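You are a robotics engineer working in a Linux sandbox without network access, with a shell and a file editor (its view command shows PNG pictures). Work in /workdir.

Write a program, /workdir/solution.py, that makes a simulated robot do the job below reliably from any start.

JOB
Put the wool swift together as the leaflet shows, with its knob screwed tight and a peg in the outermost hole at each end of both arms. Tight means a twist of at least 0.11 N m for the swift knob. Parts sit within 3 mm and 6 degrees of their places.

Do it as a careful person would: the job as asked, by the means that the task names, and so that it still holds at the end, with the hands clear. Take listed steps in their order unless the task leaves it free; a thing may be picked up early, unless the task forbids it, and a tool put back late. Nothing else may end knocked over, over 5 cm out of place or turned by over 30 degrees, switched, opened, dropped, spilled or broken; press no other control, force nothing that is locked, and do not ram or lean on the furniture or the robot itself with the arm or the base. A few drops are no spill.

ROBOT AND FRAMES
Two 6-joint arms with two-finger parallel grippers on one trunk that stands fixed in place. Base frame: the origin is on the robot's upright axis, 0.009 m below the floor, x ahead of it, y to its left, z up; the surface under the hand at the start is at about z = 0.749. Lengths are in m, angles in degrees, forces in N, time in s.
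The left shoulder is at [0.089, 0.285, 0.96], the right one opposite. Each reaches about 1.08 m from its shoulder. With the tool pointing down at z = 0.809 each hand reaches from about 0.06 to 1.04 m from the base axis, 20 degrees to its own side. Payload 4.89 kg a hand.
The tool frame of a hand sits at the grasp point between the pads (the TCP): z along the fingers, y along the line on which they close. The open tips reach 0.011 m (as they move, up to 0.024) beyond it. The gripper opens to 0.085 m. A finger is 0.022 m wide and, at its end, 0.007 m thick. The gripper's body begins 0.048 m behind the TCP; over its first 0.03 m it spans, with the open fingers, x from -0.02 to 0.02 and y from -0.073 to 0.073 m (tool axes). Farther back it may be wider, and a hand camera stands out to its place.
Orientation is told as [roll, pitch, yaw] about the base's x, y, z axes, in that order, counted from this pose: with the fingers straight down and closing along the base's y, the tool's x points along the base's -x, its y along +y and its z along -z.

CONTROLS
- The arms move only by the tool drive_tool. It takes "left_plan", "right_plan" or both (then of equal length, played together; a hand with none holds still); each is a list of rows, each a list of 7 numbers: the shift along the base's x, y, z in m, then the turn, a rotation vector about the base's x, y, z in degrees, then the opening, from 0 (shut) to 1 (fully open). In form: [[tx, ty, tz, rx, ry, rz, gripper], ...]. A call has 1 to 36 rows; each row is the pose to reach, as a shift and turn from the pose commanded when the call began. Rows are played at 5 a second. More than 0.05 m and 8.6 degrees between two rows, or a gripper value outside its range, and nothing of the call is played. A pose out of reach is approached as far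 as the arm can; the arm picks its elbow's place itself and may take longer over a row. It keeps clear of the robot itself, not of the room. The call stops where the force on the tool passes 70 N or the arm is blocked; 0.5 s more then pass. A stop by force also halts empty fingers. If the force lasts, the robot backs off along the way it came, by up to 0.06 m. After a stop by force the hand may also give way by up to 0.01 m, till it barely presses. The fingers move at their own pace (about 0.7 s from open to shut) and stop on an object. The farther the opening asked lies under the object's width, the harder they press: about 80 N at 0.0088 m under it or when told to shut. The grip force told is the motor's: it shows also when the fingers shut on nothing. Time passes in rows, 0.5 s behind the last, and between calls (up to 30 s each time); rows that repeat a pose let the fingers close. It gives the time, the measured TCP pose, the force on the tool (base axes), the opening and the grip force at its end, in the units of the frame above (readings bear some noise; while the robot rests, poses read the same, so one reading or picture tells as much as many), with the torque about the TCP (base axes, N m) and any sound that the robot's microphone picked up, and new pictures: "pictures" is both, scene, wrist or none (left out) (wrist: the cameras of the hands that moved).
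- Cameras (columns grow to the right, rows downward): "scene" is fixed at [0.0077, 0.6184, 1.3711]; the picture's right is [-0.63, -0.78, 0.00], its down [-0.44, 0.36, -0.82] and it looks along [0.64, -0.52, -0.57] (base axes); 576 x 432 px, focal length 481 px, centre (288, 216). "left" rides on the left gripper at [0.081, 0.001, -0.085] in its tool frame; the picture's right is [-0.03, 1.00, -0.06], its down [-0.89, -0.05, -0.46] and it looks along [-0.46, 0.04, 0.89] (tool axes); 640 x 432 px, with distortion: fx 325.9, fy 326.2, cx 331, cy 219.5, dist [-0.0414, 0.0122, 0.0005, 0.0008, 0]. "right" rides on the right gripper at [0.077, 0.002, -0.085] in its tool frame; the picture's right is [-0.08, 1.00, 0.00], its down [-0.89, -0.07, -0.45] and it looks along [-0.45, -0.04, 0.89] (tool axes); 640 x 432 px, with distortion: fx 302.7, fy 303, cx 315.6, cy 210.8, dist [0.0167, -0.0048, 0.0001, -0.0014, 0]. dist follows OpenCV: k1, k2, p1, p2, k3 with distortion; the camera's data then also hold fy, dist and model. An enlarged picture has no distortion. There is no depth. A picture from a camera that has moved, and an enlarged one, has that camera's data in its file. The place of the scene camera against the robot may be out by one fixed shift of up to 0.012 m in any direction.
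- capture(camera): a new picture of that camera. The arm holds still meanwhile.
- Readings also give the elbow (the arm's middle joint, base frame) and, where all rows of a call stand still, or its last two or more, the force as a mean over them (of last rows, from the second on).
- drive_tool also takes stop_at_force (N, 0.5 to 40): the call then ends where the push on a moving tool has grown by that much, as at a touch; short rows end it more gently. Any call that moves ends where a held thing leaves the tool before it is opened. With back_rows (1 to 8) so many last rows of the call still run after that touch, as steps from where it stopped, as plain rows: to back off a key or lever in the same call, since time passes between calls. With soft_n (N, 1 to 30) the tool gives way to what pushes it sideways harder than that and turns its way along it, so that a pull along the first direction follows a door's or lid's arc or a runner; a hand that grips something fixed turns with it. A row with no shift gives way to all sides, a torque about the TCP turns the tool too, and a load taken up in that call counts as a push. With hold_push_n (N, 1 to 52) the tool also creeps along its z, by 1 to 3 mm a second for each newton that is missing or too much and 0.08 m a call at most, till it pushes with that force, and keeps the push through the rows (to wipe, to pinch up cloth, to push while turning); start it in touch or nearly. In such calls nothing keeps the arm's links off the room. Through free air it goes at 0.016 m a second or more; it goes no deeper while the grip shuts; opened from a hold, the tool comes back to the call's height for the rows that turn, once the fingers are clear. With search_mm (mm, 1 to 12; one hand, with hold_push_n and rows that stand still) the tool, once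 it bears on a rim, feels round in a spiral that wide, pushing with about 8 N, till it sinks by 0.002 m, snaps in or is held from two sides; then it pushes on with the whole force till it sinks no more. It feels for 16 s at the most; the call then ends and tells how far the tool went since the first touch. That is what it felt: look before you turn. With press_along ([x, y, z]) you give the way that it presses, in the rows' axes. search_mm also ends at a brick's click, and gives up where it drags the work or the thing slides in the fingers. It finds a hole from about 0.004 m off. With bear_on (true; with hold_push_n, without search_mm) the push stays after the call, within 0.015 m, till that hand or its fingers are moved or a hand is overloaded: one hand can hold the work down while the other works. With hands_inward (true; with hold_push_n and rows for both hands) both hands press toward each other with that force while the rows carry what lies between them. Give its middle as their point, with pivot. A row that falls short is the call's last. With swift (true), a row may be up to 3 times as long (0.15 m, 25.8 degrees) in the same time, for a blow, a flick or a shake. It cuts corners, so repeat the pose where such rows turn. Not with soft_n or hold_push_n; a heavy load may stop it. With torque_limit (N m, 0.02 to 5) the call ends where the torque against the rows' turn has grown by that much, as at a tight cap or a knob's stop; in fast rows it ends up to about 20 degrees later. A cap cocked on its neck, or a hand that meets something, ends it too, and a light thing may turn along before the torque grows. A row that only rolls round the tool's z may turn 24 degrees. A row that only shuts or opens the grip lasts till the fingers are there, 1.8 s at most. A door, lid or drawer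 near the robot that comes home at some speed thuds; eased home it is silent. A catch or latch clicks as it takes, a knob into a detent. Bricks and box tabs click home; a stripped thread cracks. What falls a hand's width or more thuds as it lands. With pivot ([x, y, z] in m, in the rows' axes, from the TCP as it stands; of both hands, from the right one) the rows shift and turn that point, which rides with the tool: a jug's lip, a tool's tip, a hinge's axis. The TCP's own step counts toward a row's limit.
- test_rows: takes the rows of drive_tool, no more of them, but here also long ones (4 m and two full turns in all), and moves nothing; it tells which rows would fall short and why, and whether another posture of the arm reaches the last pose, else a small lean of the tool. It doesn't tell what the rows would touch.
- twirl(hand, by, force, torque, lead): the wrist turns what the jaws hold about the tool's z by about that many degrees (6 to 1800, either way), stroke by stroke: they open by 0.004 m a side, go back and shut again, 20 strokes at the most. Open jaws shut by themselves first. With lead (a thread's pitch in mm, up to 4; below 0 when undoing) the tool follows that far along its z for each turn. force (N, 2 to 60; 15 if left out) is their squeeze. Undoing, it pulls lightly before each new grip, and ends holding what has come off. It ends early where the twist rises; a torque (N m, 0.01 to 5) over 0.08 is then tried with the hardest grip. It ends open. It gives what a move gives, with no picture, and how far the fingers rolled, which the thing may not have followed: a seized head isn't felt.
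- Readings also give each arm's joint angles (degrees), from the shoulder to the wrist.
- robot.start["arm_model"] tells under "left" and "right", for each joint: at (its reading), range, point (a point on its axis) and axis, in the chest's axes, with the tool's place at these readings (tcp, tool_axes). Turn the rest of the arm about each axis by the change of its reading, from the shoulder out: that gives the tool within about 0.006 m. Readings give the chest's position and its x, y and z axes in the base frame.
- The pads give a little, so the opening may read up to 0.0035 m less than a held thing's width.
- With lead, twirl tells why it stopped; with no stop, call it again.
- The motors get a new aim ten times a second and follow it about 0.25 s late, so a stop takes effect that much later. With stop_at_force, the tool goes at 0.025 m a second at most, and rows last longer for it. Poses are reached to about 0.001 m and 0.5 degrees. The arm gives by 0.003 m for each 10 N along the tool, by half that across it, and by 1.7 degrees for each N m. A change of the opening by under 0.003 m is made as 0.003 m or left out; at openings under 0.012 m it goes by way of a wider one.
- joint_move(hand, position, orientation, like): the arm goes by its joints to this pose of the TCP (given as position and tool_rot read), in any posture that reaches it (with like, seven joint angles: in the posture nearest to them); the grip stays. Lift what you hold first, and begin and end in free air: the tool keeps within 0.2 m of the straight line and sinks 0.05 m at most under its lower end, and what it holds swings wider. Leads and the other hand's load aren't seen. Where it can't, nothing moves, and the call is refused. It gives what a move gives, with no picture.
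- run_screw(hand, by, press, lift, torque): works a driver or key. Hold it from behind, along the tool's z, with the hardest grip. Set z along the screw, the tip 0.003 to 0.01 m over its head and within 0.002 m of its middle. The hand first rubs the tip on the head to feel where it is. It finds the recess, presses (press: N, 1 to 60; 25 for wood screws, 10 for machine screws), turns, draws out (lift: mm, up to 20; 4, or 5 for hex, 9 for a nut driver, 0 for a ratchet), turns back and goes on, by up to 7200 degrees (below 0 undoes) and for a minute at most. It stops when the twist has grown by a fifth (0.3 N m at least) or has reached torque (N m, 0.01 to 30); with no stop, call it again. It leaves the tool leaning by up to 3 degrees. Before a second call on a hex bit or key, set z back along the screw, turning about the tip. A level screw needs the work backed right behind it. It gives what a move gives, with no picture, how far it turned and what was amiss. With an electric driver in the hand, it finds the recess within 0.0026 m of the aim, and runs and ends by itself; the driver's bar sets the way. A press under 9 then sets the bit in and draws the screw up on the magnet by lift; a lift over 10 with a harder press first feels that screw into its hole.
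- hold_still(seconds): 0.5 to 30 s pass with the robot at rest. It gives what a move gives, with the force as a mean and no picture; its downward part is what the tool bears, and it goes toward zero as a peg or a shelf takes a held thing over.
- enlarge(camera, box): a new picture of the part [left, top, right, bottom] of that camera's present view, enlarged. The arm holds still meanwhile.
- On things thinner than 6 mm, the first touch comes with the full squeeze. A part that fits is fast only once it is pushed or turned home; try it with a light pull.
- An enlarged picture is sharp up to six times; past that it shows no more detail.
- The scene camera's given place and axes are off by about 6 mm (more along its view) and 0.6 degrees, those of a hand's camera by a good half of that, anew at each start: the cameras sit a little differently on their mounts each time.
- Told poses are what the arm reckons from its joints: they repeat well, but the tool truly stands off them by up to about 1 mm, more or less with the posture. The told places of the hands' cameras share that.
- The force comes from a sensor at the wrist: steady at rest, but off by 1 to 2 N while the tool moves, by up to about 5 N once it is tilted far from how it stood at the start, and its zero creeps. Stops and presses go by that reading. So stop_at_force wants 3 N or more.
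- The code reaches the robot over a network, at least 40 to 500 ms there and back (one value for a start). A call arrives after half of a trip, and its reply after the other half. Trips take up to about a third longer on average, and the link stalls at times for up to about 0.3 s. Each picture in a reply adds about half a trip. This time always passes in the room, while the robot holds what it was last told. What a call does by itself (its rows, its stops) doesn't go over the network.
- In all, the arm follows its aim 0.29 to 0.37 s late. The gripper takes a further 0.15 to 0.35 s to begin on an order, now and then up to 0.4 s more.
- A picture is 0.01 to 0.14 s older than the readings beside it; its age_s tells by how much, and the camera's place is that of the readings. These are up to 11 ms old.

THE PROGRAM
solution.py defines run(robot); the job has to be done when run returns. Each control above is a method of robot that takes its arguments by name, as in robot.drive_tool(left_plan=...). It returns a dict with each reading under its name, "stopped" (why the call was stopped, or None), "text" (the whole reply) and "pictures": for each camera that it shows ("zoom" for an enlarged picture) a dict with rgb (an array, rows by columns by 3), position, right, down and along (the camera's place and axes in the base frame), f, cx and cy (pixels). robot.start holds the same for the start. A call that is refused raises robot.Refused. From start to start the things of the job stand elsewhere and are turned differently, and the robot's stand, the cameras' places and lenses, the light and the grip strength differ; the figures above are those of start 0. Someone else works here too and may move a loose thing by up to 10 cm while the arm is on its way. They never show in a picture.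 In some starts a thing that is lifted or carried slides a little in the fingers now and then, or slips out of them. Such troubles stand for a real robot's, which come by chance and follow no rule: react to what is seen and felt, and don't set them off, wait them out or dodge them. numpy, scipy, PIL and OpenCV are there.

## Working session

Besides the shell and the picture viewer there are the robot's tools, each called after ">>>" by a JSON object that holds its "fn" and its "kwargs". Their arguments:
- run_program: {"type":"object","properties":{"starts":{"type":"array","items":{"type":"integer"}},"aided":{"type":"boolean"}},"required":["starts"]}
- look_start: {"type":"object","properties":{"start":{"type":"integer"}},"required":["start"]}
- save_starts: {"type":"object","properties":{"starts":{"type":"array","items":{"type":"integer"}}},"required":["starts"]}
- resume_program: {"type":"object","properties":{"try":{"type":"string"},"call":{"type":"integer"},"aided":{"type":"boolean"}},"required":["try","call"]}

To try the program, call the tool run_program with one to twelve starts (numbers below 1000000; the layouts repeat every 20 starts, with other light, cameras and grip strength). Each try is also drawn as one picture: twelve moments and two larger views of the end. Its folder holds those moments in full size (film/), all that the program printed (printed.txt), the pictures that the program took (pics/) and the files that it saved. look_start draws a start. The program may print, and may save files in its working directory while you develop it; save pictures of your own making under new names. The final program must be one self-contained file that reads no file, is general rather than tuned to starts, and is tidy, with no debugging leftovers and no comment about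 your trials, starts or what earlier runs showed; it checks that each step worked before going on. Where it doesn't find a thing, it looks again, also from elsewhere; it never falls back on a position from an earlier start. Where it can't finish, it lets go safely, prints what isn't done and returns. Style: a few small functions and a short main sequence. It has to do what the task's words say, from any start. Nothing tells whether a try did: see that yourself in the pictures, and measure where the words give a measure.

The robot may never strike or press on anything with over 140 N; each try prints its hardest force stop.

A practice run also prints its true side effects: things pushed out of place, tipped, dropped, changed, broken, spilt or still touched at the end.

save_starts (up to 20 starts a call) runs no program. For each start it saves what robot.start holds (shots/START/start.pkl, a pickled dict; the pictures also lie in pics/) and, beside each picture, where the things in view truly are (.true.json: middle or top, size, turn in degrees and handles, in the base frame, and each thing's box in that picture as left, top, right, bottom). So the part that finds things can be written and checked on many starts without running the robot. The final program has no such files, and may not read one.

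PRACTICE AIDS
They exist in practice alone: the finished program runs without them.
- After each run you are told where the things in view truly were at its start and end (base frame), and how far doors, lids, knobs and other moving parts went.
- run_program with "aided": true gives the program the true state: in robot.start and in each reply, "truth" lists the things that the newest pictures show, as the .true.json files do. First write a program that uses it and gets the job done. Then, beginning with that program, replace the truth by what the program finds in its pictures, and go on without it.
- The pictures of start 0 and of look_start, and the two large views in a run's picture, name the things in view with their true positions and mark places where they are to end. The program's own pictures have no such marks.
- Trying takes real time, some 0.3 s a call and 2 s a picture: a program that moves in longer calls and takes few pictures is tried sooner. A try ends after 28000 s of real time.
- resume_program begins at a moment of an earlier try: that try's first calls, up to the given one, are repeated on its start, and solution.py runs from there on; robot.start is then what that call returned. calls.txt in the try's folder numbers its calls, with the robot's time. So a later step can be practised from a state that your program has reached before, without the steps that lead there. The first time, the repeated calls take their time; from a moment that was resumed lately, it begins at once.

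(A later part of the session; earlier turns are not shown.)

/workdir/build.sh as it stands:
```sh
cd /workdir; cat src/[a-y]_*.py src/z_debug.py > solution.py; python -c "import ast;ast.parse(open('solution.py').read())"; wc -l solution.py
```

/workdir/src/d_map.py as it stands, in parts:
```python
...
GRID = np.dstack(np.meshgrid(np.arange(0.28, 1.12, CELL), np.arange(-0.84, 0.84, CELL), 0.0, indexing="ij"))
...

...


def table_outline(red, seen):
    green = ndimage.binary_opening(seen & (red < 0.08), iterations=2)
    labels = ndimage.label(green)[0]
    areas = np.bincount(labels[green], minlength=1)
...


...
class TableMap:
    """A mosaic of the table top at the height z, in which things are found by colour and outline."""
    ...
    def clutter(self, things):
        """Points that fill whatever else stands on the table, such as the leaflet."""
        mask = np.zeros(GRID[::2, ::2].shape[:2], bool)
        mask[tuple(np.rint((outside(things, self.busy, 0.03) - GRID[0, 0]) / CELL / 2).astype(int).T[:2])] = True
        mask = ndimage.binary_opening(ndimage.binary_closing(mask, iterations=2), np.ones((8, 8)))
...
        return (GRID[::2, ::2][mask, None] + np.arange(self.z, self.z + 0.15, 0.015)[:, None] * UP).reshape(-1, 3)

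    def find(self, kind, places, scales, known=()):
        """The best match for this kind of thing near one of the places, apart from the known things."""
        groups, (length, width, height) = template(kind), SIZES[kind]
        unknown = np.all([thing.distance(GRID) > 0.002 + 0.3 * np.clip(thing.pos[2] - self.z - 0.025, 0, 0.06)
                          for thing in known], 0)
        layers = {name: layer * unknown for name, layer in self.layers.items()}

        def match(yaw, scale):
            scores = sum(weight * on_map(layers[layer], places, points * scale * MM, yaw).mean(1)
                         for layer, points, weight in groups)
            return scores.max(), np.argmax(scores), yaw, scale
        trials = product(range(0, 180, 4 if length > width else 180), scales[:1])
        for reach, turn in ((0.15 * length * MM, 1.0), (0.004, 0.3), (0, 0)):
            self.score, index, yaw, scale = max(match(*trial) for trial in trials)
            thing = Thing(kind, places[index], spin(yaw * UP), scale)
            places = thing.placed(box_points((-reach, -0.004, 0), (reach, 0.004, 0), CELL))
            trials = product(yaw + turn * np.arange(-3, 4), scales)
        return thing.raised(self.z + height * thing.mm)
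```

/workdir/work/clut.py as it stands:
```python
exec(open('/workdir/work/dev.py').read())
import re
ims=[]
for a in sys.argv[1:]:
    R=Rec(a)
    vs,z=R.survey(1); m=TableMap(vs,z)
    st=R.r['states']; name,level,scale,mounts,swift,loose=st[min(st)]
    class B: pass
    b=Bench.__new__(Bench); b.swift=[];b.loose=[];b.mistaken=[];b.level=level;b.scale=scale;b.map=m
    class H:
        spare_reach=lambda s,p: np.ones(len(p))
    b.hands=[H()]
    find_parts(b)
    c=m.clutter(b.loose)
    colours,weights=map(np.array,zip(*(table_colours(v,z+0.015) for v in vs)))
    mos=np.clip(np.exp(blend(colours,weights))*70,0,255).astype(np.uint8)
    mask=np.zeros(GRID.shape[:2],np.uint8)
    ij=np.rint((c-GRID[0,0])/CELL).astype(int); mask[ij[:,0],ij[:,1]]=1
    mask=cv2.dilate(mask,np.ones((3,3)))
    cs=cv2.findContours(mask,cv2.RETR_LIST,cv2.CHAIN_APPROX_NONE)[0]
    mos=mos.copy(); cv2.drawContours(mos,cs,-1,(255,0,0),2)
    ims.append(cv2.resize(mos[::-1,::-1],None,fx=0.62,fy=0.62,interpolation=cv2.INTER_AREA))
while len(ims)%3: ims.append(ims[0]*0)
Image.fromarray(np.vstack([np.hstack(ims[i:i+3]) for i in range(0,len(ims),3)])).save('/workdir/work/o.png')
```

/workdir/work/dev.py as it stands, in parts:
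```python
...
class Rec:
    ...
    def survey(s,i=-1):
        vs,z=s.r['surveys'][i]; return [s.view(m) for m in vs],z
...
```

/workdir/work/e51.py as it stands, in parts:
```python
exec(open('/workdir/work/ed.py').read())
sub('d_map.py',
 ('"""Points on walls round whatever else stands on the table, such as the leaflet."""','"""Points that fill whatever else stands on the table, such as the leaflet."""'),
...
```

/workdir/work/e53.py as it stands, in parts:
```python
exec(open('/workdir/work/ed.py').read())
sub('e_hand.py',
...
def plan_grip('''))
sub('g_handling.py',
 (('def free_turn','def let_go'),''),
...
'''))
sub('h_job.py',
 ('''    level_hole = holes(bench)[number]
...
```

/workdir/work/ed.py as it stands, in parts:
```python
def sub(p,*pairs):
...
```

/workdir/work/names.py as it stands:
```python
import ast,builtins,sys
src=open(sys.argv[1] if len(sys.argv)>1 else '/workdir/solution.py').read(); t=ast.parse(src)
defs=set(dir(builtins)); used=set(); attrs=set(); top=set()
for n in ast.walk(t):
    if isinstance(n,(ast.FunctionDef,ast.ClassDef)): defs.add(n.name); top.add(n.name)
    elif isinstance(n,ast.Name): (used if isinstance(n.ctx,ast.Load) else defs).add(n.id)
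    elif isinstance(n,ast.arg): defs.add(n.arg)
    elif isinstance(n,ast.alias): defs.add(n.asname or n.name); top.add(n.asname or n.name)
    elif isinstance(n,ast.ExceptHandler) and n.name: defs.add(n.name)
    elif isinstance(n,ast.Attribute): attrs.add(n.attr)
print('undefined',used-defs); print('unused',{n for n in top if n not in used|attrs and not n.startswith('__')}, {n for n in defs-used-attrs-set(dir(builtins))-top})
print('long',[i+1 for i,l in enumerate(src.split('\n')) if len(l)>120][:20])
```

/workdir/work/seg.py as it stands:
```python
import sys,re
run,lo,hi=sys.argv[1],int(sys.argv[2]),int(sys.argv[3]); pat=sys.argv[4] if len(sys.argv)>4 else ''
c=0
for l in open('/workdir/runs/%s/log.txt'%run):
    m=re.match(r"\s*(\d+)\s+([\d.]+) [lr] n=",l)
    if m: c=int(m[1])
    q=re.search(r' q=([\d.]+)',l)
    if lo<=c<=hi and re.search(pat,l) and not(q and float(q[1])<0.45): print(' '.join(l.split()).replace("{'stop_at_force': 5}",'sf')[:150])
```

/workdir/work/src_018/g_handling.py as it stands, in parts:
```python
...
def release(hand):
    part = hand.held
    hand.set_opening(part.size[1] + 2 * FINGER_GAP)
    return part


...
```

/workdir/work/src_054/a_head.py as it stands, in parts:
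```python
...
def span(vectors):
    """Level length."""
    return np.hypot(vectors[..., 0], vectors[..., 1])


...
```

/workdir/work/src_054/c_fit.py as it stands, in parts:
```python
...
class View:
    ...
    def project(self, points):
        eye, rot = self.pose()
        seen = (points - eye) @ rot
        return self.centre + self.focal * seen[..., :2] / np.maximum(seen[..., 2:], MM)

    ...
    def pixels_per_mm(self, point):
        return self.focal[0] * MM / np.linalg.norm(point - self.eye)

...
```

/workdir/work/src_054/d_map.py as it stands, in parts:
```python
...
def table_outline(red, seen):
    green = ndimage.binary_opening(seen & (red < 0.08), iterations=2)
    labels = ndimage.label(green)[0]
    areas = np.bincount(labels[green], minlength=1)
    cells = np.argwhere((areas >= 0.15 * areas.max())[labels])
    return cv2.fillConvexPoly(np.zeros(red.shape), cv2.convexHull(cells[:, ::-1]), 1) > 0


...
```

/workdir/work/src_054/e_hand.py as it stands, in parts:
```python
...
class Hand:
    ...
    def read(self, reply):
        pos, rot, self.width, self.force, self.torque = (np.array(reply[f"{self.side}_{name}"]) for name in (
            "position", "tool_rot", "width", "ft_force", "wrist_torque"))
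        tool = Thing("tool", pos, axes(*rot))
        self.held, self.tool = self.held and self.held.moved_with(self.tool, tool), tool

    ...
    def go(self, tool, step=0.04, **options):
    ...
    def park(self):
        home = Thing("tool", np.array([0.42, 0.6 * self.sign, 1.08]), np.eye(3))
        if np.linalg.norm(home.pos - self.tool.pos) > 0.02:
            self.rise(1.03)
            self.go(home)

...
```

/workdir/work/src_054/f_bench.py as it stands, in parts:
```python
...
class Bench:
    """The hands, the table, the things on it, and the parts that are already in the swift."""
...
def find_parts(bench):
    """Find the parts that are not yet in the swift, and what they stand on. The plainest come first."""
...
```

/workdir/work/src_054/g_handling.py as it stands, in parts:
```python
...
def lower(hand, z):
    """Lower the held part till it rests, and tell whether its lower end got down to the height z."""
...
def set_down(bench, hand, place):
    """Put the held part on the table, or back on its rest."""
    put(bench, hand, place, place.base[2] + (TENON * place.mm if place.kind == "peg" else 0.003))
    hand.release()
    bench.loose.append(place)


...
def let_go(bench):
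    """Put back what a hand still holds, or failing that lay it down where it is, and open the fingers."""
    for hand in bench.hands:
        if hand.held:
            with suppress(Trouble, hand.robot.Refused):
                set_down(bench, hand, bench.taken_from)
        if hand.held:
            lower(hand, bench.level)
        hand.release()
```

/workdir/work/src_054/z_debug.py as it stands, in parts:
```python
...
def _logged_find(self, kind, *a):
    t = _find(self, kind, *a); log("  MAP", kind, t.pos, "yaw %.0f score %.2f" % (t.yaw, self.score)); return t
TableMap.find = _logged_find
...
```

View /workdir/work/o.png

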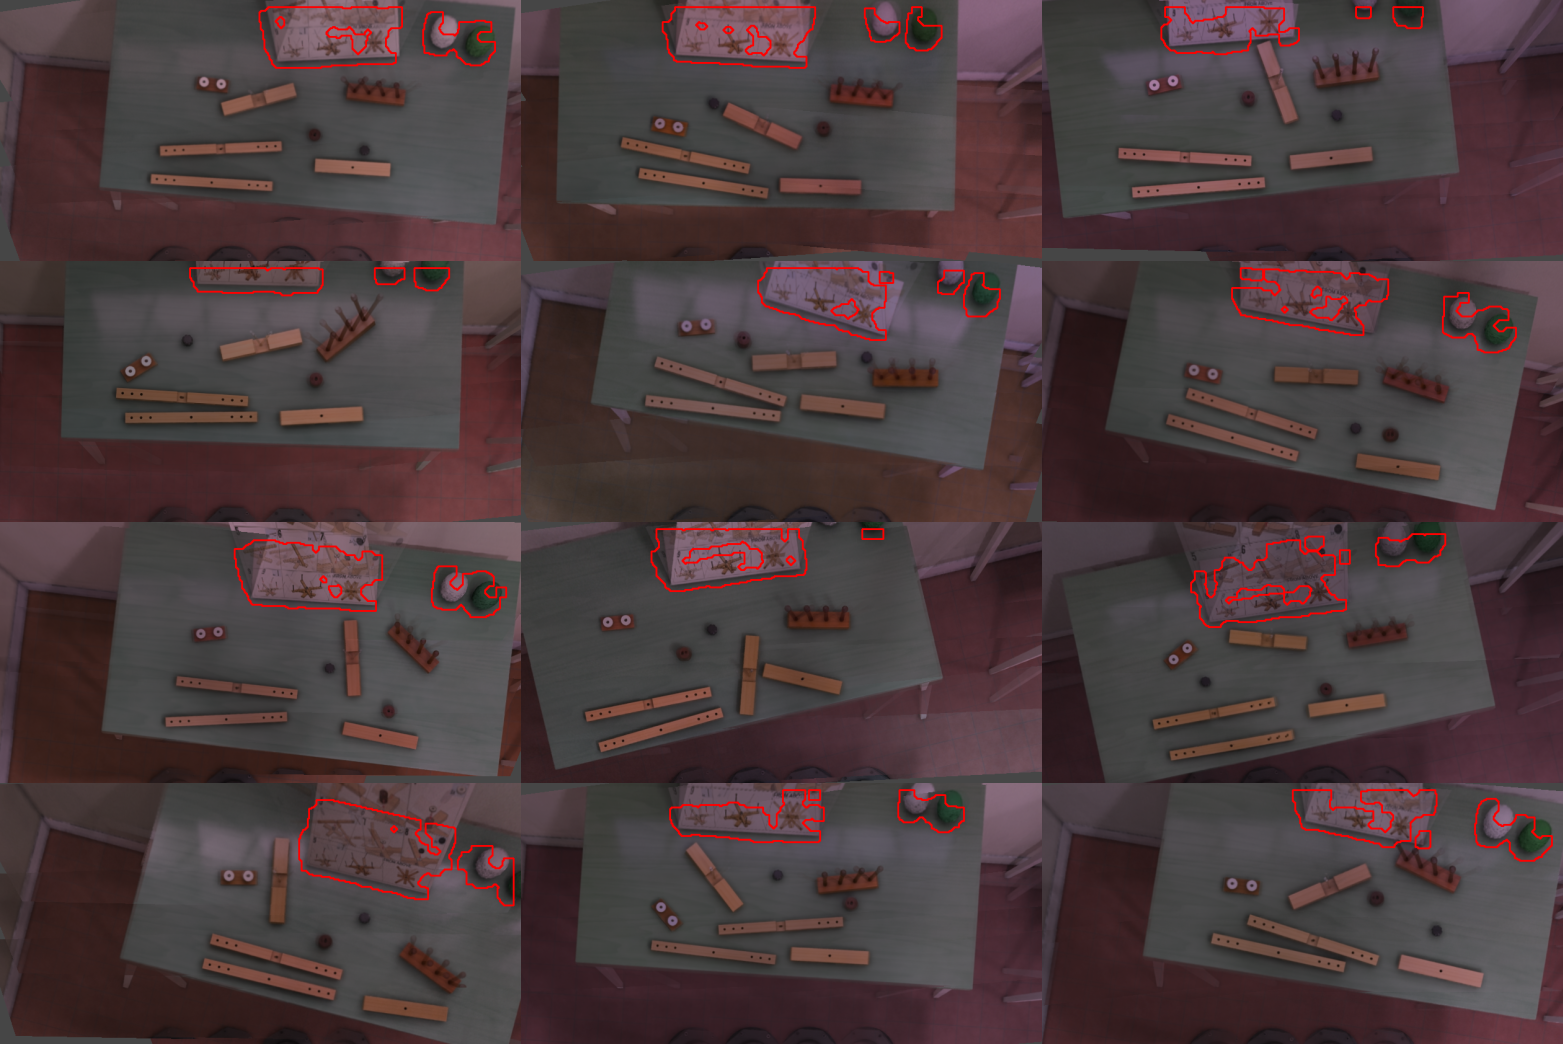

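```bash
cd /workdir && cp -r src work/src_054 && python - <<'EOF'
exec(open('work/ed.py').read())
sub('d_map.py',
('''def table_outline(red, seen):
''','''def hull(mask):
    return cv2.fillConvexPoly(np.zeros(mask.shape), cv2.convexHull(np.argwhere(mask)[:, ::-1]), 1) > 0


def table_outline(red, seen):
'''),
('''    cells = np.argwhere((areas >= 0.15 * areas.max())[labels])
    return cv2.fillConvexPoly(np.zeros(red.shape), cv2.convexHull(cells[:, ::-1]), 1) > 0
''','''    return hull((areas >= 0.15 * areas.max())[labels])
'''),
('''        return (GRID[::2, ::2][mask, None]''','''        labels, count = ndimage.label(ndimage.binary_dilation(mask))
        for label in range(count):
            mask |= hull(mask & (labels == label + 1))
        return (GRID[::2, ::2][mask, None]'''))
EOF
python work/clut.py 054_start105 054_start103 054_start106 054_start107 054_start110 054_start111 054_start112 054_start113 054_start114 054_start115 050_start128 050_start129; ls work/*.py; nproc
```

```text
work/body1.py
work/body2.py
work/brief.py
work/busy.py
work/cache.py
work/clut.py
work/col.py
work/col2.py
work/col3.py
work/col4.py
work/col5.py
work/col6.py
work/col7.py
work/col8.py
work/collect.py
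work/d2.py
work/d3.py
work/d4.py
work/d5.py
work/dev.py
work/drift.py
work/drop2.py
work/drop_hook.py
work/e30.py
work/e31.py
work/e51.py
work/e52.py
work/e53.py
work/ed.py
work/enters.py
work/exp_cw.py
work/exp_drop.py
work/exp_head.py
work/lib0.py
work/map.py
work/miss.py
work/mos.py
work/names.py
work/outl.py
work/outl2.py
work/p1.py
work/pegs.py
work/pegs2.py
work/pegs3.py
work/pegs4.py
work/pegs5.py
work/pics.py
work/qs.py
work/qstats.py
work/resume.py
work/resume_head.py
work/seg.py
work/show.py
work/slips.py
work/summ.py
work/t1.py
work/t10.py
work/t11.py
work/t12.py
work/t2.py
work/t20.py
work/t21.py
work/t22.py
work/t3.py
work/t4.py
work/t5.py
work/t6.py
work/t7.py
work/t8.py
work/t9.py
work/two.py
2
```

View /workdir/work/o.png

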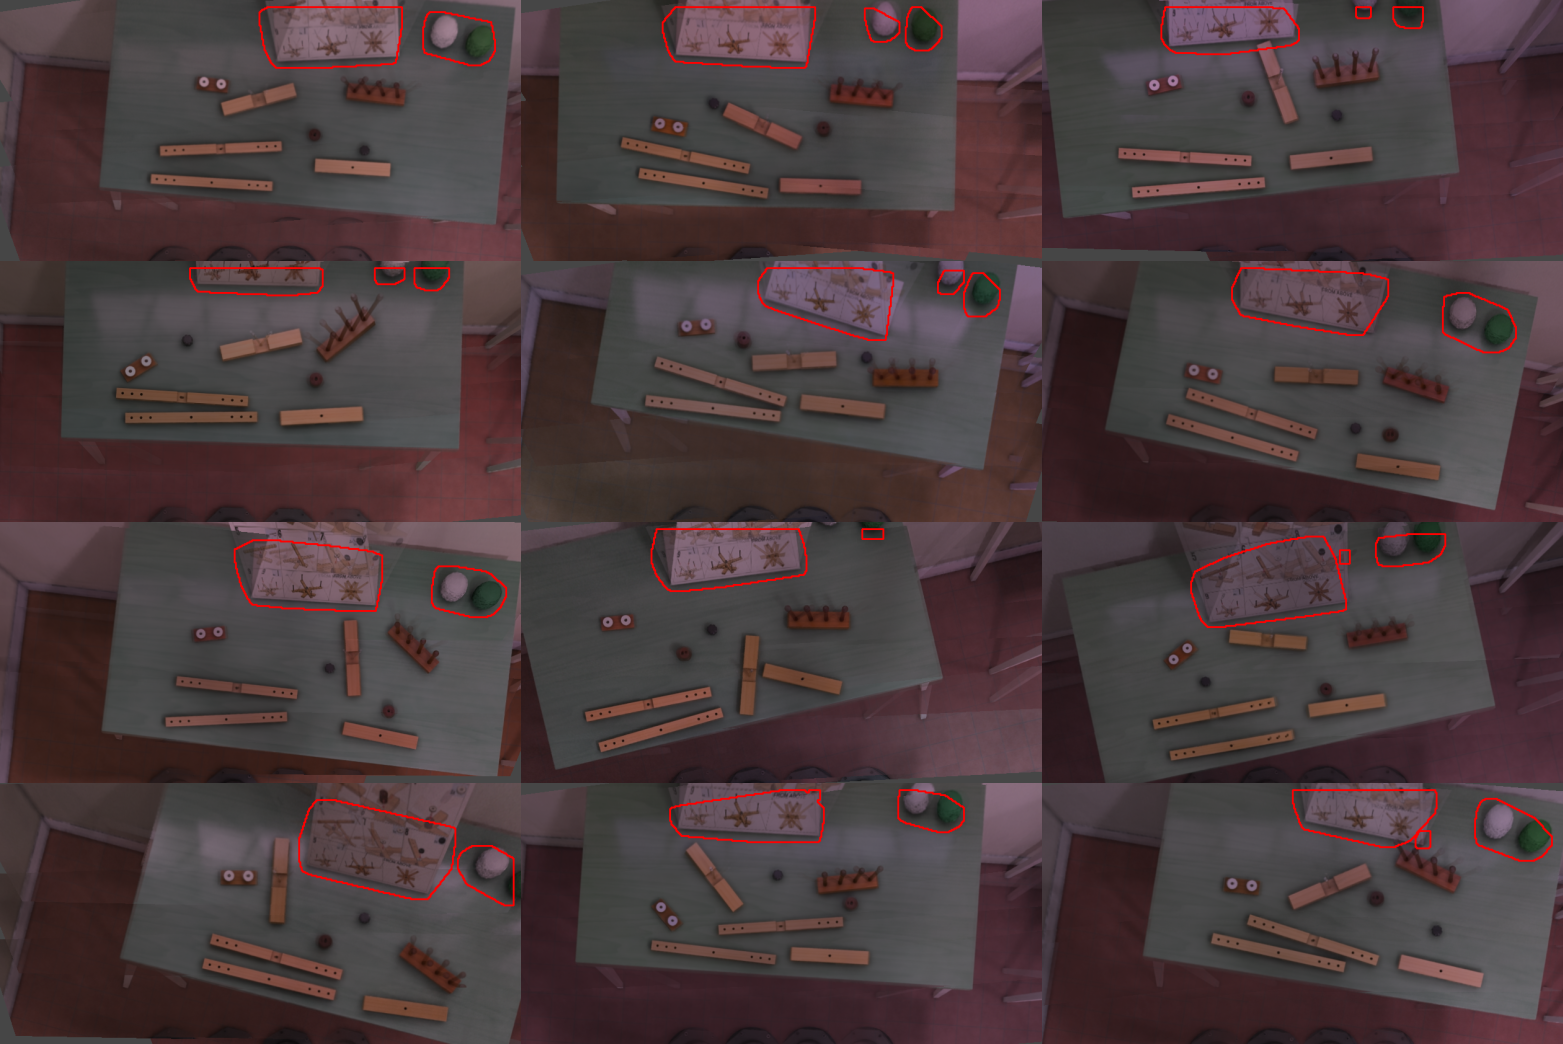

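```bash
cd /workdir && python work/seg.py 054_start107 740 790 | cut -c1-200 | head -90
```

```text
740 1430.3 r n=4 [ 0.9301 -0.2603 0.9573] [-0.1, -0.2, -25.5] w32.4 F [-0.2 -1.1 0.4] Tz 0.01
742 1436.8 r n=5 [ 0.9145 -0.4006 0.9582] [0.1, -0.1, -25.6] w32.4 F [ 0.1 -0.5 1. ] Tz 0.03
744 1438.9 r n=4 [ 0.9377 -0.3041 0.9582] [0.1, 0.3, -25.6] w32.4 F [ 0.1 -0.9 0.9] Tz 0.02
FIT 309 peg n=2 q=0.93 [ 0.9283 -0.3347 0.8609] d [ -9.2 -10.1 0.3] r [0. 0. 0.] yaw 154.4 s 1.005
== turn_arms call 745
== fetch peg peg call 745
746 1440.9 r n=2 [ 0.928 -0.3353 0.9585] [0.1, -0.2, -25.7] w32.4 F [ 0.3 -0.2 0.4] Tz 0.01
747 1444.5 r n=14 [ 0.9289 -0.3346 0.8963] [0.0, -0.2, -25.7] w32.4 F [-0.4 -0.8 0.8] Tz 0.03 sf
FIT 310 peg n=1 q=0.92 [ 0.9285 -0.335 0.8609] d [ 0.3 -0.2 0. ] r [0. 0. 0.] yaw -25.6 s 1.005
749 1448.1 r n=11 [ 0.9284 -0.335 0.8491] [0.1, 0.3, -25.7] w32.4 F [-0.3 -0.5 0.7] Tz 0.03 sf
TRUTH swift peg [0.928, -0.334, 0.806] 60.0 0 [0.75, 0.861]
750 1450.3 r n=4 [ 0.9284 -0.335 0.8493] [0.1, 0.3, -25.7] w16.5 F [-0.2 -0.4 1. ] Tz 0.03
TRUTH swift peg [0.908, -0.336, 0.999] 60.0 0 [0.944, 1.054]
751 1453.0 r n=9 [ 0.9085 -0.3366 1.043 ] [0.1, 0.3, -25.7] w16.5 F [-0.2 -0.8 0.3] Tz 0.02
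TRUTH swift peg [0.858, -0.117, 0.999] 180.0 0 [0.944, 1.054]
752 1457.2 r n=17 [ 0.858 -0.1176 1.0428] [-0.2, 0.0, 94.2] w16.5 F [-0.4 -0.6 0.4] Tz 0.02
FIT 311 arm end n=1 q=0.97 [ 0.8603 -0.0754 0.8176] d [ 2.6 -0.2 0. ] r [0. 0. 0.2] yaw 4.2 s 1.005
FIT 312 arm end n=1 q=0.75 [ 0.8601 -0.0774 0.8226] d [ 2.3 -2.2 -0.4] r [ 0. -0. 0.1] yaw 4.1 s 1.005
FIT 313 arm end n=1 q=0.50 [ 0.86 -0.0798 0.8282] d [ 2.3 -4.5 -0.2] r [-0. 0. 0.6] yaw 4.6 s 1.005
TRUTH swift peg [0.766, -0.095, 0.999] 179.0 0 [0.944, 1.055]
754 1459.5 r n=4 [ 0.7659 -0.0951 1.0432] [-0.2, 0.0, 94.1] w16.5 F [ 0.1 -0.6 0.7] Tz 0.03
TRUTH swift peg [0.765, -0.095, 0.999] 179.0 0 [0.944, 1.055]
FIT 314 arm end n=1 q=1.00 [ 0.8607 -0.0752 0.8175] d [ 2.9 -0. -0.1] r [0. 0. 0.1] yaw 4.1 s 1.005
FIT 315 arm end n=1 q=0.62 [ 0.859 -0.0771 0.8227] d [ 1.2 -1.8 -0.3] r [ 0. -0. -1.2] yaw 2.8 s 1.005
TRUTH swift peg [0.843, -0.083, 1.0] 179.0 0 [0.944, 1.055]
756 1461.8 r n=4 [ 0.8437 -0.0824 1.0432] [0.1, 0.5, 94.1] w16.5 F [-0.4 -0.5 0.4] Tz 0.02
TRUTH swift peg [0.86, -0.076, 0.904] 179.0 0 [0.849, 0.959]
757 1466.8 r n=21 [ 0.8609 -0.0758 0.9479] [-0.1, 0.1, 93.6] w16.5 F [ 0.1 -0.3 0.7] Tz 0.04 sf
FIT 317 peg n=1 q=0.82 [ 0.8612 -0.0763 0.9592] d [-0.7 -0.3 -0.3] r [ 0.4 0. -0. ] yaw 93.6 s 1.005
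FIT 318 peg n=1 q=0.82 [ 0.8612 -0.0763 0.9592] d [-0.6 -0.3 -0.3] r [ 0.4 0. -0. ] yaw 93.6 s 1.005
FIT 319 peg n=1 q=0.82 [ 0.8612 -0.0761 0.959 ] d [-0.4 -0.3 9.5] r [ 0.4 0.1 -0. ] yaw 93.6 s 1.005
FIT 320 peg n=1 q=0.75 [ 0.8607 -0.0734 0.9463] d [ 2.3 -0. 6.8] r [ 0.2 -1.5 0. ] yaw 93.6 s 1.005
TRUTH swift peg [0.859, -0.075, 0.886] 179.0 0 [0.831, 0.941]
759 1469.7 r n=5 [ 0.8597 -0.0753 0.9297] [-0.1, 0.1, 94.1] w16.5 F [-0.2 -0.6 0.9] Tz 0.02 sf
FIT 321 peg n=1 q=1.00 [ 0.86 -0.0757 0.941 ] d [ 0.1 -0. -0. ] r [0. 0. 0.] yaw 94.1 s 1.005
FIT 322 arm end n=1 q=0.82 [ 0.8605 -0.0752 0.8186] d [ 0.2 0.4 -0.1] r [-0. -0. -0.] yaw 4.1 s 1.005
FIT 323 peg n=1 q=1.00 [ 0.86 -0.0757 0.941 ] d [ 0. -0. 0.] r [0. 0. 0.] yaw 94.1 s 1.005
FIT 324 arm end n=1 q=0.82 [ 0.8605 -0.0751 0.8186] d [ 0. 0.1 -0.1] r [ 0. 0. -0.] yaw 4.1 s 1.005
TRUTH swift peg [0.86, -0.075, 0.886] 179.0 0 [0.831, 0.941]
762 1472.4 r n=4 [ 0.8608 -0.0752 0.9299] [-0.1, 0.1, 94.1] w16.5 F [ 0. -0.7 0.3] Tz 0.03
FIT 325 peg n=1 q=1.00 [ 0.8611 -0.0756 0.9412] d [-0. 0.1 -0. ] r [0. 0. 0.] yaw 94.1 s 1.005
FIT 326 arm end n=1 q=0.85 [ 0.8606 -0.075 0.8185] d [ 0. 0.1 -0.1] r [ 0. -0. -0.] yaw 4.1 s 1.005
764 1474.6 r n=4 [ 0.8607 -0.0752 0.9296] [-0.1, 0.1, 94.1] w16.5 F [ 0. -0.5 0.5] Tz 0.03
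FIT 327 peg n=1 q=1.00 [ 0.861 -0.0756 0.941 ] d [ 0. 0. -0.] r [0. 0. 0.] yaw 94.1 s 1.005
FIT 328 arm end n=1 q=0.85 [ 0.8606 -0.075 0.8185] d [ 0. 0.1 -0.1] r [ 0. 0. -0.] yaw 4.1 s 1.005
766 1476.7 r n=4 [ 0.8606 -0.0752 0.93 ] [-0.1, 0.1, 94.1] w16.5 F [ 0.2 -0.7 0.1] Tz 0.03
FIT 329 peg n=1 q=1.00 [ 0.861 -0.0758 0.9413] d [-0.2 -0.1 0. ] r [0. 0. 0.] yaw 94.1 s 1.005
FIT 330 arm end n=1 q=0.84 [ 0.8606 -0.0751 0.8185] d [ 0. 0.1 -0.1] r [ 0. -0. -0.] yaw 4.1 s 1.005
768 1478.9 r n=4 [ 0.8605 -0.0753 0.9301] [-0.1, 0.1, 94.1] w16.5 F [ 0. -0.7 0.7] Tz 0.03
FIT 331 peg n=1 q=1.00 [ 0.8608 -0.0758 0.9414] d [ 0. 0. -0.] r [0. 0. 0.] yaw 94.1 s 1.005
FIT 332 arm end n=1 q=0.83 [ 0.8605 -0.0751 0.8186] d [-0. 0. -0.1] r [ 0. -0. -0.] yaw 4.1 s 1.005
TRUTH swift peg [0.861, -0.074, 0.886] 179.0 0 [0.831, 0.941]
770 1481.1 r n=4 [ 0.8611 -0.0746 0.9301] [-0.1, 0.1, 94.1] w16.5 F [-0.2 -0.7 0.6] Tz 0.03
FIT 333 peg n=1 q=1.00 [ 0.8613 -0.075 0.9415] d [ 0.1 0.2 -0. ] r [0. 0. 0.] yaw 94.1 s 1.005
FIT 334 arm end n=1 q=0.84 [ 0.8605 -0.075 0.8184] d [-0.1 0.2 -0.2] r [ 0. -0. -0.] yaw 4.1 s 1.005
TRUTH swift peg [0.861, -0.075, 0.886] 179.0 0 [0.831, 0.941]
772 1483.3 r n=4 [ 0.8611 -0.0748 0.9297] [-0.1, 0.1, 94.1] w16.5 F [ 0.2 -0.9 0.3] Tz 0.02
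FIT 335 peg n=1 q=1.00 [ 0.8612 -0.0751 0.9411] d [0.1 0.1 0. ] r [0. 0. 0.] yaw 94.1 s 1.005
FIT 336 arm end n=1 q=0.84 [ 0.8604 -0.0749 0.8184] d [-0.1 0.2 -0.2] r [ 0. 0. -0.] yaw 4.1 s 1.005
TRUTH swift peg [0.861, -0.075, 0.886] 179.0 0 [0.83, 0.941]
774 1484.8 r n=1 [ 0.861 -0.0749 0.9295] [-0.1, 0.1, 94.1] w16.5 F [ 0.2 -0.9 0.4] Tz 0.03
TRUTH swift peg [0.861, -0.075, 0.871] 179.0 0 [0.816, 0.926]
775 1489.1 r n=17 [ 0.8611 -0.0747 0.915 ] [-0.1, 0.1, 94.1] w16.5 F [-0.2 -0.7 0.9] Tz 0.03 sf
FIT 337 arm end n=1 q=0.69 [ 0.8608 -0.0752 0.8184] d [ 0.2 -0.1 -0.2] r [0. 0. 0.] yaw 4.1 s 1.005
FIT 338 arm end n=1 q=0.69 [ 0.8607 -0.0752 0.8183] d [ 0.2 -0. 3.2] r [0. 0. 0.] yaw 4.1 s 1.005
TRUTH swift peg [0.861, -0.075, 0.868] 179.0 0 [0.812, 0.923]
777 1491.5 r n=5 [ 0.8612 -0.0747 0.9114] [-0.1, 0.1, 94.1] w16.5 F [-0.4 -0.6 0.8] Tz 0.03 sf
FIT 339 arm end n=1 q=0.69 [ 0.8605 -0.0752 0.8186] d [ 0. -0. -0.] r [0. 0. 0.] yaw 4.1 s 1.005
FIT 340 arm end n=1 q=0.67 [ 0.8605 -0.0751 0.8184] d [0.1 0.1 5.7] r [0. 0. 0.] yaw 4.1 s 1.005
TRUTH swift peg [0.861, -0.074, 0.865] 179.0 0 [0.809, 0.92]
779 1493.8 r n=5 [ 0.8611 -0.0748 0.9084] [-0.1, 0.1, 94.1] w16.5 F [-0.5 -0.8 1. ] Tz 0.04 sf
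FIT 341 arm end n=1 q=0.56 [ 0.8607 -0.0752 0.8185] d [ 0.1 -0. -0.2] r [0. 0. 0.] yaw 4.1 s 1.005
FIT 342 arm end n=1 q=0.57 [ 0.8607 -0.075 0.8181] d [0.2 0.1 8.9] r [0. 0. 0.] yaw 4.1 s 1.005
TRUTH swift peg [0.861, -0.074, 0.861] 179.0 0 [0.806, 0.916]
781 1496.0 r n=4 [ 0.8612 -0.0748 0.9045] [-0.1, 0.1, 94.1] w16.5 F [-0.3 -0.5 1. ] Tz 0.04 sf
TRUTH swift spindle foot [0.662, -0.087, 0.789] 138.0 0 [0.742, 0.836]
TRUTH swift cross foot [0.662, -0.088, 0.752] 48.0 180 [0.742, 0.763]
TRUTH swift spacer [0.662, -0.088, 0.78] -31.0 0 [0.762, 0.797]
TRUTH swift arm [0.662, -0.087, 0.81] -138.0 2 [0.795, 0.826]
TRUTH swift arm [0.662, -0.087, 0.81] -48.0 178 [0.796, 0.824]
TRUTH swift washer [0.662, -0.088, 0.821] -104.0 177 [0.818, 0.824]
TRUTH swift washer [0.662, -0.088, 0.8] -33.0 1 [0.797, 0.802]
TRUTH swift peg [0.665, -0.315, 0.75] -33.0 89 [0.738, 0.763]
TRUTH swift peg [0.536, 0.057, 0.854] -124.0 2 [0.798, 0.909]
TRUTH swift peg [0.936, 0.095, 0.755] -158.0 85 [0.738, 0.771]
TRUTH swift knob [0.662, -0.087, 0.836] -178.0 0 [0.824, 0.847]
782 1498.0 r n=4 [ 0.8612 -0.0748 0.9046] [-0.1, 0.1, 94.1] w32.1 F [-0.4 -0.6 0.8] Tz 0.04
== set_peg 4 call 782
== locate peg peg call 782
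MAP fallen peg [ 0.8162 -0.0099 0.7571] yaw 147 score 1.22
```

```bash
cd /workdir && python - <<'EOF'
exec(open('work/ed.py').read())
sub('d_map.py',('self.score, index, yaw, scale =','_, index, yaw, scale ='))
sub('z_debug.py',('"yaw %.0f score %.2f" % (t.yaw, self.score)','"yaw %.0f" % t.yaw'))
sub('g_handling.py',(('''        if hand.held:
            with suppress(Trouble, hand.robot.Refused):
                set_down''',None),'''        with suppress(Trouble, hand.robot.Refused):
            if hand.held:
                set_down(bench, hand, bench.taken_from)
        with suppress(Trouble, hand.robot.Refused):
            if hand.held:
                lower(hand, bench.level)
        hand.release()


def withdraw(bench):
    """Take both hands back up to where they began."""
    for hand in bench.hands:
        hand.park()
    for hand in bench.hands:
        hand.go(hand.first_tool)

'''))
sub('h_job.py',(('''    for hand in bench.hands:
        hand.park()
''',None),'''    with suppress(Trouble, robot.Refused):
        withdraw(bench)
'''))
EOF
cat > solution.py <<'EOF'
import numpy as np
from PIL import Image
def run(robot):
    t = [t for t in robot.start["truth"] if "leaflet" in t["name"]][0]
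    c = np.array(t["centre"]); p = np.array(robot.start["right_position"])
    d = np.array([c[0]-0.36, c[1], 1.1]) - p
    r = robot.drive_tool(right_plan=[[*map(float, d*k/12), 0, -25*k/12, 0, 1] for k in [*range(1, 13), 12]], pictures="wrist")
    v = r["pictures"]["right"]; s = np.array([v["right"], v["down"], v["along"]]) @ (c - v["position"])
    u, w = v["cx"] + v["f"]*s[0]/s[2], v["cy"] + v["f"]*s[1]/s[2]
    z = robot.enlarge(camera="right", box=[int(u-150), max(0, int(w-101)), int(u+150), max(0, int(w-101))+202])
    Image.fromarray(z["pictures"]["zoom"]["rgb"]).save("leaf.png")
EOF
```

```text
(no output)
```

>>> {"fn": "run_program", "kwargs": {"starts": [100,103,106,109,112,115,118,121,124], "aided": true}}

```text
start 100: the program crashed; ended at 0 s after 0 calls; force stops 0; side effects: none; picture: runs/055_start100/film.png
truly, at the start (base frame, m): swift spindle foot middle [0.688, 0.1, 0.794], turned -26.0 degrees; swift cross foot middle [0.519, -0.234, 0.759], turned -66.0 degrees; swift spacer middle [0.565, 0.293, 0.765], turned -63.0 degrees; swift arm middle [0.518, 0.228, 0.757], turned -87.0 degrees; swift arm middle [0.431, 0.226, 0.757], turned -77.0 degrees; swift washer middle [0.67, 0.458, 0.767], turned 47.0 degrees; swift washer middle [0.713, 0.418, 0.767], turned -151.0 degrees; swift peg middle [0.72, -0.071, 0.81], turned 72.0 degrees; swift peg middle [0.742, -0.115, 0.81], turned 171.0 degrees; swift peg middle [0.764, -0.159, 0.81], turned 30.0 degrees; swift peg middle [0.785, -0.202, 0.81], turned -33.0 degrees; swift knob middle [0.448, -0.024, 0.76], turned -113.0 degrees; washer rest middle [0.691, 0.438, 0.759], turned -43.0 degrees; swift peg block middle [0.753, -0.137, 0.76], turned -64.0 degrees
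truly, at the end (base frame, m): swift spindle foot middle [0.688, 0.1, 0.794], turned -26.0 degrees; swift cross foot middle [0.519, -0.234, 0.759], turned -66.0 degrees; swift spacer middle [0.565, 0.293, 0.765], turned -63.0 degrees; swift arm middle [0.518, 0.228, 0.757], turned -87.0 degrees; swift arm middle [0.431, 0.226, 0.757], turned -77.0 degrees; swift washer middle [0.67, 0.458, 0.767], turned 47.0 degrees; swift washer middle [0.713, 0.418, 0.767], turned -151.0 degrees; swift peg middle [0.72, -0.071, 0.81], turned 72.0 degrees; swift peg middle [0.742, -0.115, 0.81], turned 171.0 degrees; swift peg middle [0.764, -0.159, 0.81], turned 30.0 degrees; swift peg middle [0.785, -0.202, 0.81], turned -33.0 degrees; swift knob middle [0.448, -0.024, 0.76], turned -113.0 degrees; washer rest middle [0.691, 0.438, 0.759], turned -43.0 degrees; swift peg block middle [0.753, -0.137, 0.76], turned -64.0 degrees
Traceback (most recent call last):
  File "solution.py", line 4, in run
    t = [t for t in robot.start["truth"] if "leaflet" in t["name"]][0]
        ~~~~~~~~~~~~~~~~~~~~~~~~~~~~~~~~~~~~~~~~~~~~~~~~~~~~~~~~~~~^^^
IndexError: list index out of range

start 103: the program crashed; ended at 0 s after 0 calls; force stops 0; side effects: none; picture: runs/055_start103/film.png
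truly, at the start (base frame, m): 
truly, at the end (base frame, m): 
Traceback (most recent call last):
  File "solution.py", line 4, in run
    t = [t for t in robot.start["truth"] if "leaflet" in t["name"]][0]
        ~~~~~~~~~~~~~~~~~~~~~~~~~~~~~~~~~~~~~~~~~~~~~~~~~~~~~~~~~~~^^^
IndexError: list index out of range

start 106: the program crashed; ended at 0 s after 0 calls; force stops 0; side effects: none; picture: runs/055_start106/film.png
truly, at the start (base frame, m): 
truly, at the end (base frame, m): 
Traceback (most recent call last):
  File "solution.py", line 4, in run
    t = [t for t in robot.start["truth"] if "leaflet" in t["name"]][0]
        ~~~~~~~~~~~~~~~~~~~~~~~~~~~~~~~~~~~~~~~~~~~~~~~~~~~~~~~~~~~^^^
IndexError: list index out of range

start 109: the program crashed; ended at 0 s after 0 calls; force stops 0; side effects: none; picture: runs/055_start109/film.png
truly, at the start (base frame, m): 
truly, at the end (base frame, m): 
Traceback (most recent call last):
  File "solution.py", line 4, in run
    t = [t for t in robot.start["truth"] if "leaflet" in t["name"]][0]
        ~~~~~~~~~~~~~~~~~~~~~~~~~~~~~~~~~~~~~~~~~~~~~~~~~~~~~~~~~~~^^^
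IndexError: list index out of range

start 112: the program crashed; ended at 0 s after 0 calls; force stops 0; side effects: none; picture: runs/055_start112/film.png
truly, at the start (base frame, m): 
truly, at the end (base frame, m): 
Traceback (most recent call last):
  File "solution.py", line 4, in run
    t = [t for t in robot.start["truth"] if "leaflet" in t["name"]][0]
        ~~~~~~~~~~~~~~~~~~~~~~~~~~~~~~~~~~~~~~~~~~~~~~~~~~~~~~~~~~~^^^
IndexError: list index out of range

start 115: the program crashed; ended at 0 s after 0 calls; force stops 0; side effects: none; picture: runs/055_start115/film.png
truly, at the start (base frame, m): 
truly, at the end (base frame, m): 
Traceback (most recent call last):
  File "solution.py", line 4, in run
    t = [t for t in robot.start["truth"] if "leaflet" in t["name"]][0]
        ~~~~~~~~~~~~~~~~~~~~~~~~~~~~~~~~~~~~~~~~~~~~~~~~~~~~~~~~~~~^^^
IndexError: list index out of range

start 118: the program crashed; ended at 0 s after 0 calls; force stops 0; side effects: none; picture: runs/055_start118/film.png
truly, at the start (base frame, m): 
truly, at the end (base frame, m): 
Traceback (most recent call last):
  File "solution.py", line 4, in run
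    t = [t for t in robot.start["truth"] if "leaflet" in t["name"]][0]
        ~~~~~~~~~~~~~~~~~~~~~~~~~~~~~~~~~~~~~~~~~~~~~~~~~~~~~~~~~~~^^^
IndexError: list index out of range

start 121: the program crashed; ended at 0 s after 0 calls; force stops 0; side effects: none; picture: runs/055_start121/film.png
truly, at the start (base frame, m): 
truly, at the end (base frame, m): 
Traceback (most recent call last):
  File "solution.py", line 4, in run
    t = [t for t in robot.start["truth"] if "leaflet" in t["name"]][0]
        ~~~~~~~~~~~~~~~~~~~~~~~~~~~~~~~~~~~~~~~~~~~~~~~~~~~~~~~~~~~^^^
IndexError: list index out of range

start 124: the program crashed; ended at 0 s after 0 calls; force stops 0; side effects: none; picture: runs/055_start124/film.png
truly, at the start (base frame, m): 
truly, at the end (base frame, m): 
Traceback (most recent call last):
  File "solution.py", line 4, in run
    t = [t for t in robot.start["truth"] if "leaflet" in t["name"]][0]
        ~~~~~~~~~~~~~~~~~~~~~~~~~~~~~~~~~~~~~~~~~~~~~~~~~~~~~~~~~~~^^^
IndexError: list index out of range
```

```bash
cd /workdir && sh build.sh && python work/names.py; cat > work/leaf.py <<'EOF'
exec(open('/workdir/work/dev.py').read())
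ims=[]
for a in sys.argv[1:]:
    R=Rec(a); vs,z=R.survey(1); m=TableMap(vs,z)
    st=R.r['states']; name,level,scale,mounts,swift,loose=st[min(st)]
    b=Bench.__new__(Bench); b.swift=[];b.loose=[];b.mistaken=[];b.level=level;b.scale=scale;b.map=m
    class H:
        spare_reach=lambda s,p: np.ones(len(p))
    b.hands=[H()]; find_parts(b); c=m.clutter(b.loose)
    mid=np.median(c,0); c=c[span(c-mid)<0.17]; p=np.array([c[:,0].min()+0.07,c[:,1].mean(),z+0.11])
    v=min(vs,key=lambda v: np.linalg.norm(v.project(p)-(320,125))+300*np.linalg.norm(v.eye-p))
    u,w=v.project(p); r=200*v.pixels_per_mm(p)*1.1
    M=np.array([[260/r,0,260-u*260/r],[0,260/r,175-w*260/r]])
    ims.append(cv2.warpAffine(v.rgb,M,(520,350),flags=cv2.INTER_CUBIC))
Image.fromarray(np.vstack([np.hstack(ims[i:i+3]) for i in range(0,len(ims),3)])).save('/workdir/work/o.png')
EOF
python work/leaf.py 054_start105 054_start103 054_start110 054_start111 054_start112 054_start114 054_start115 050_start128 050_start129
```

```text
1579 solution.py
undefined set()
unused set() {'_eye', '_'}
long [1523, 1524, 1532, 1567, 1571, 1577, 1579]
```

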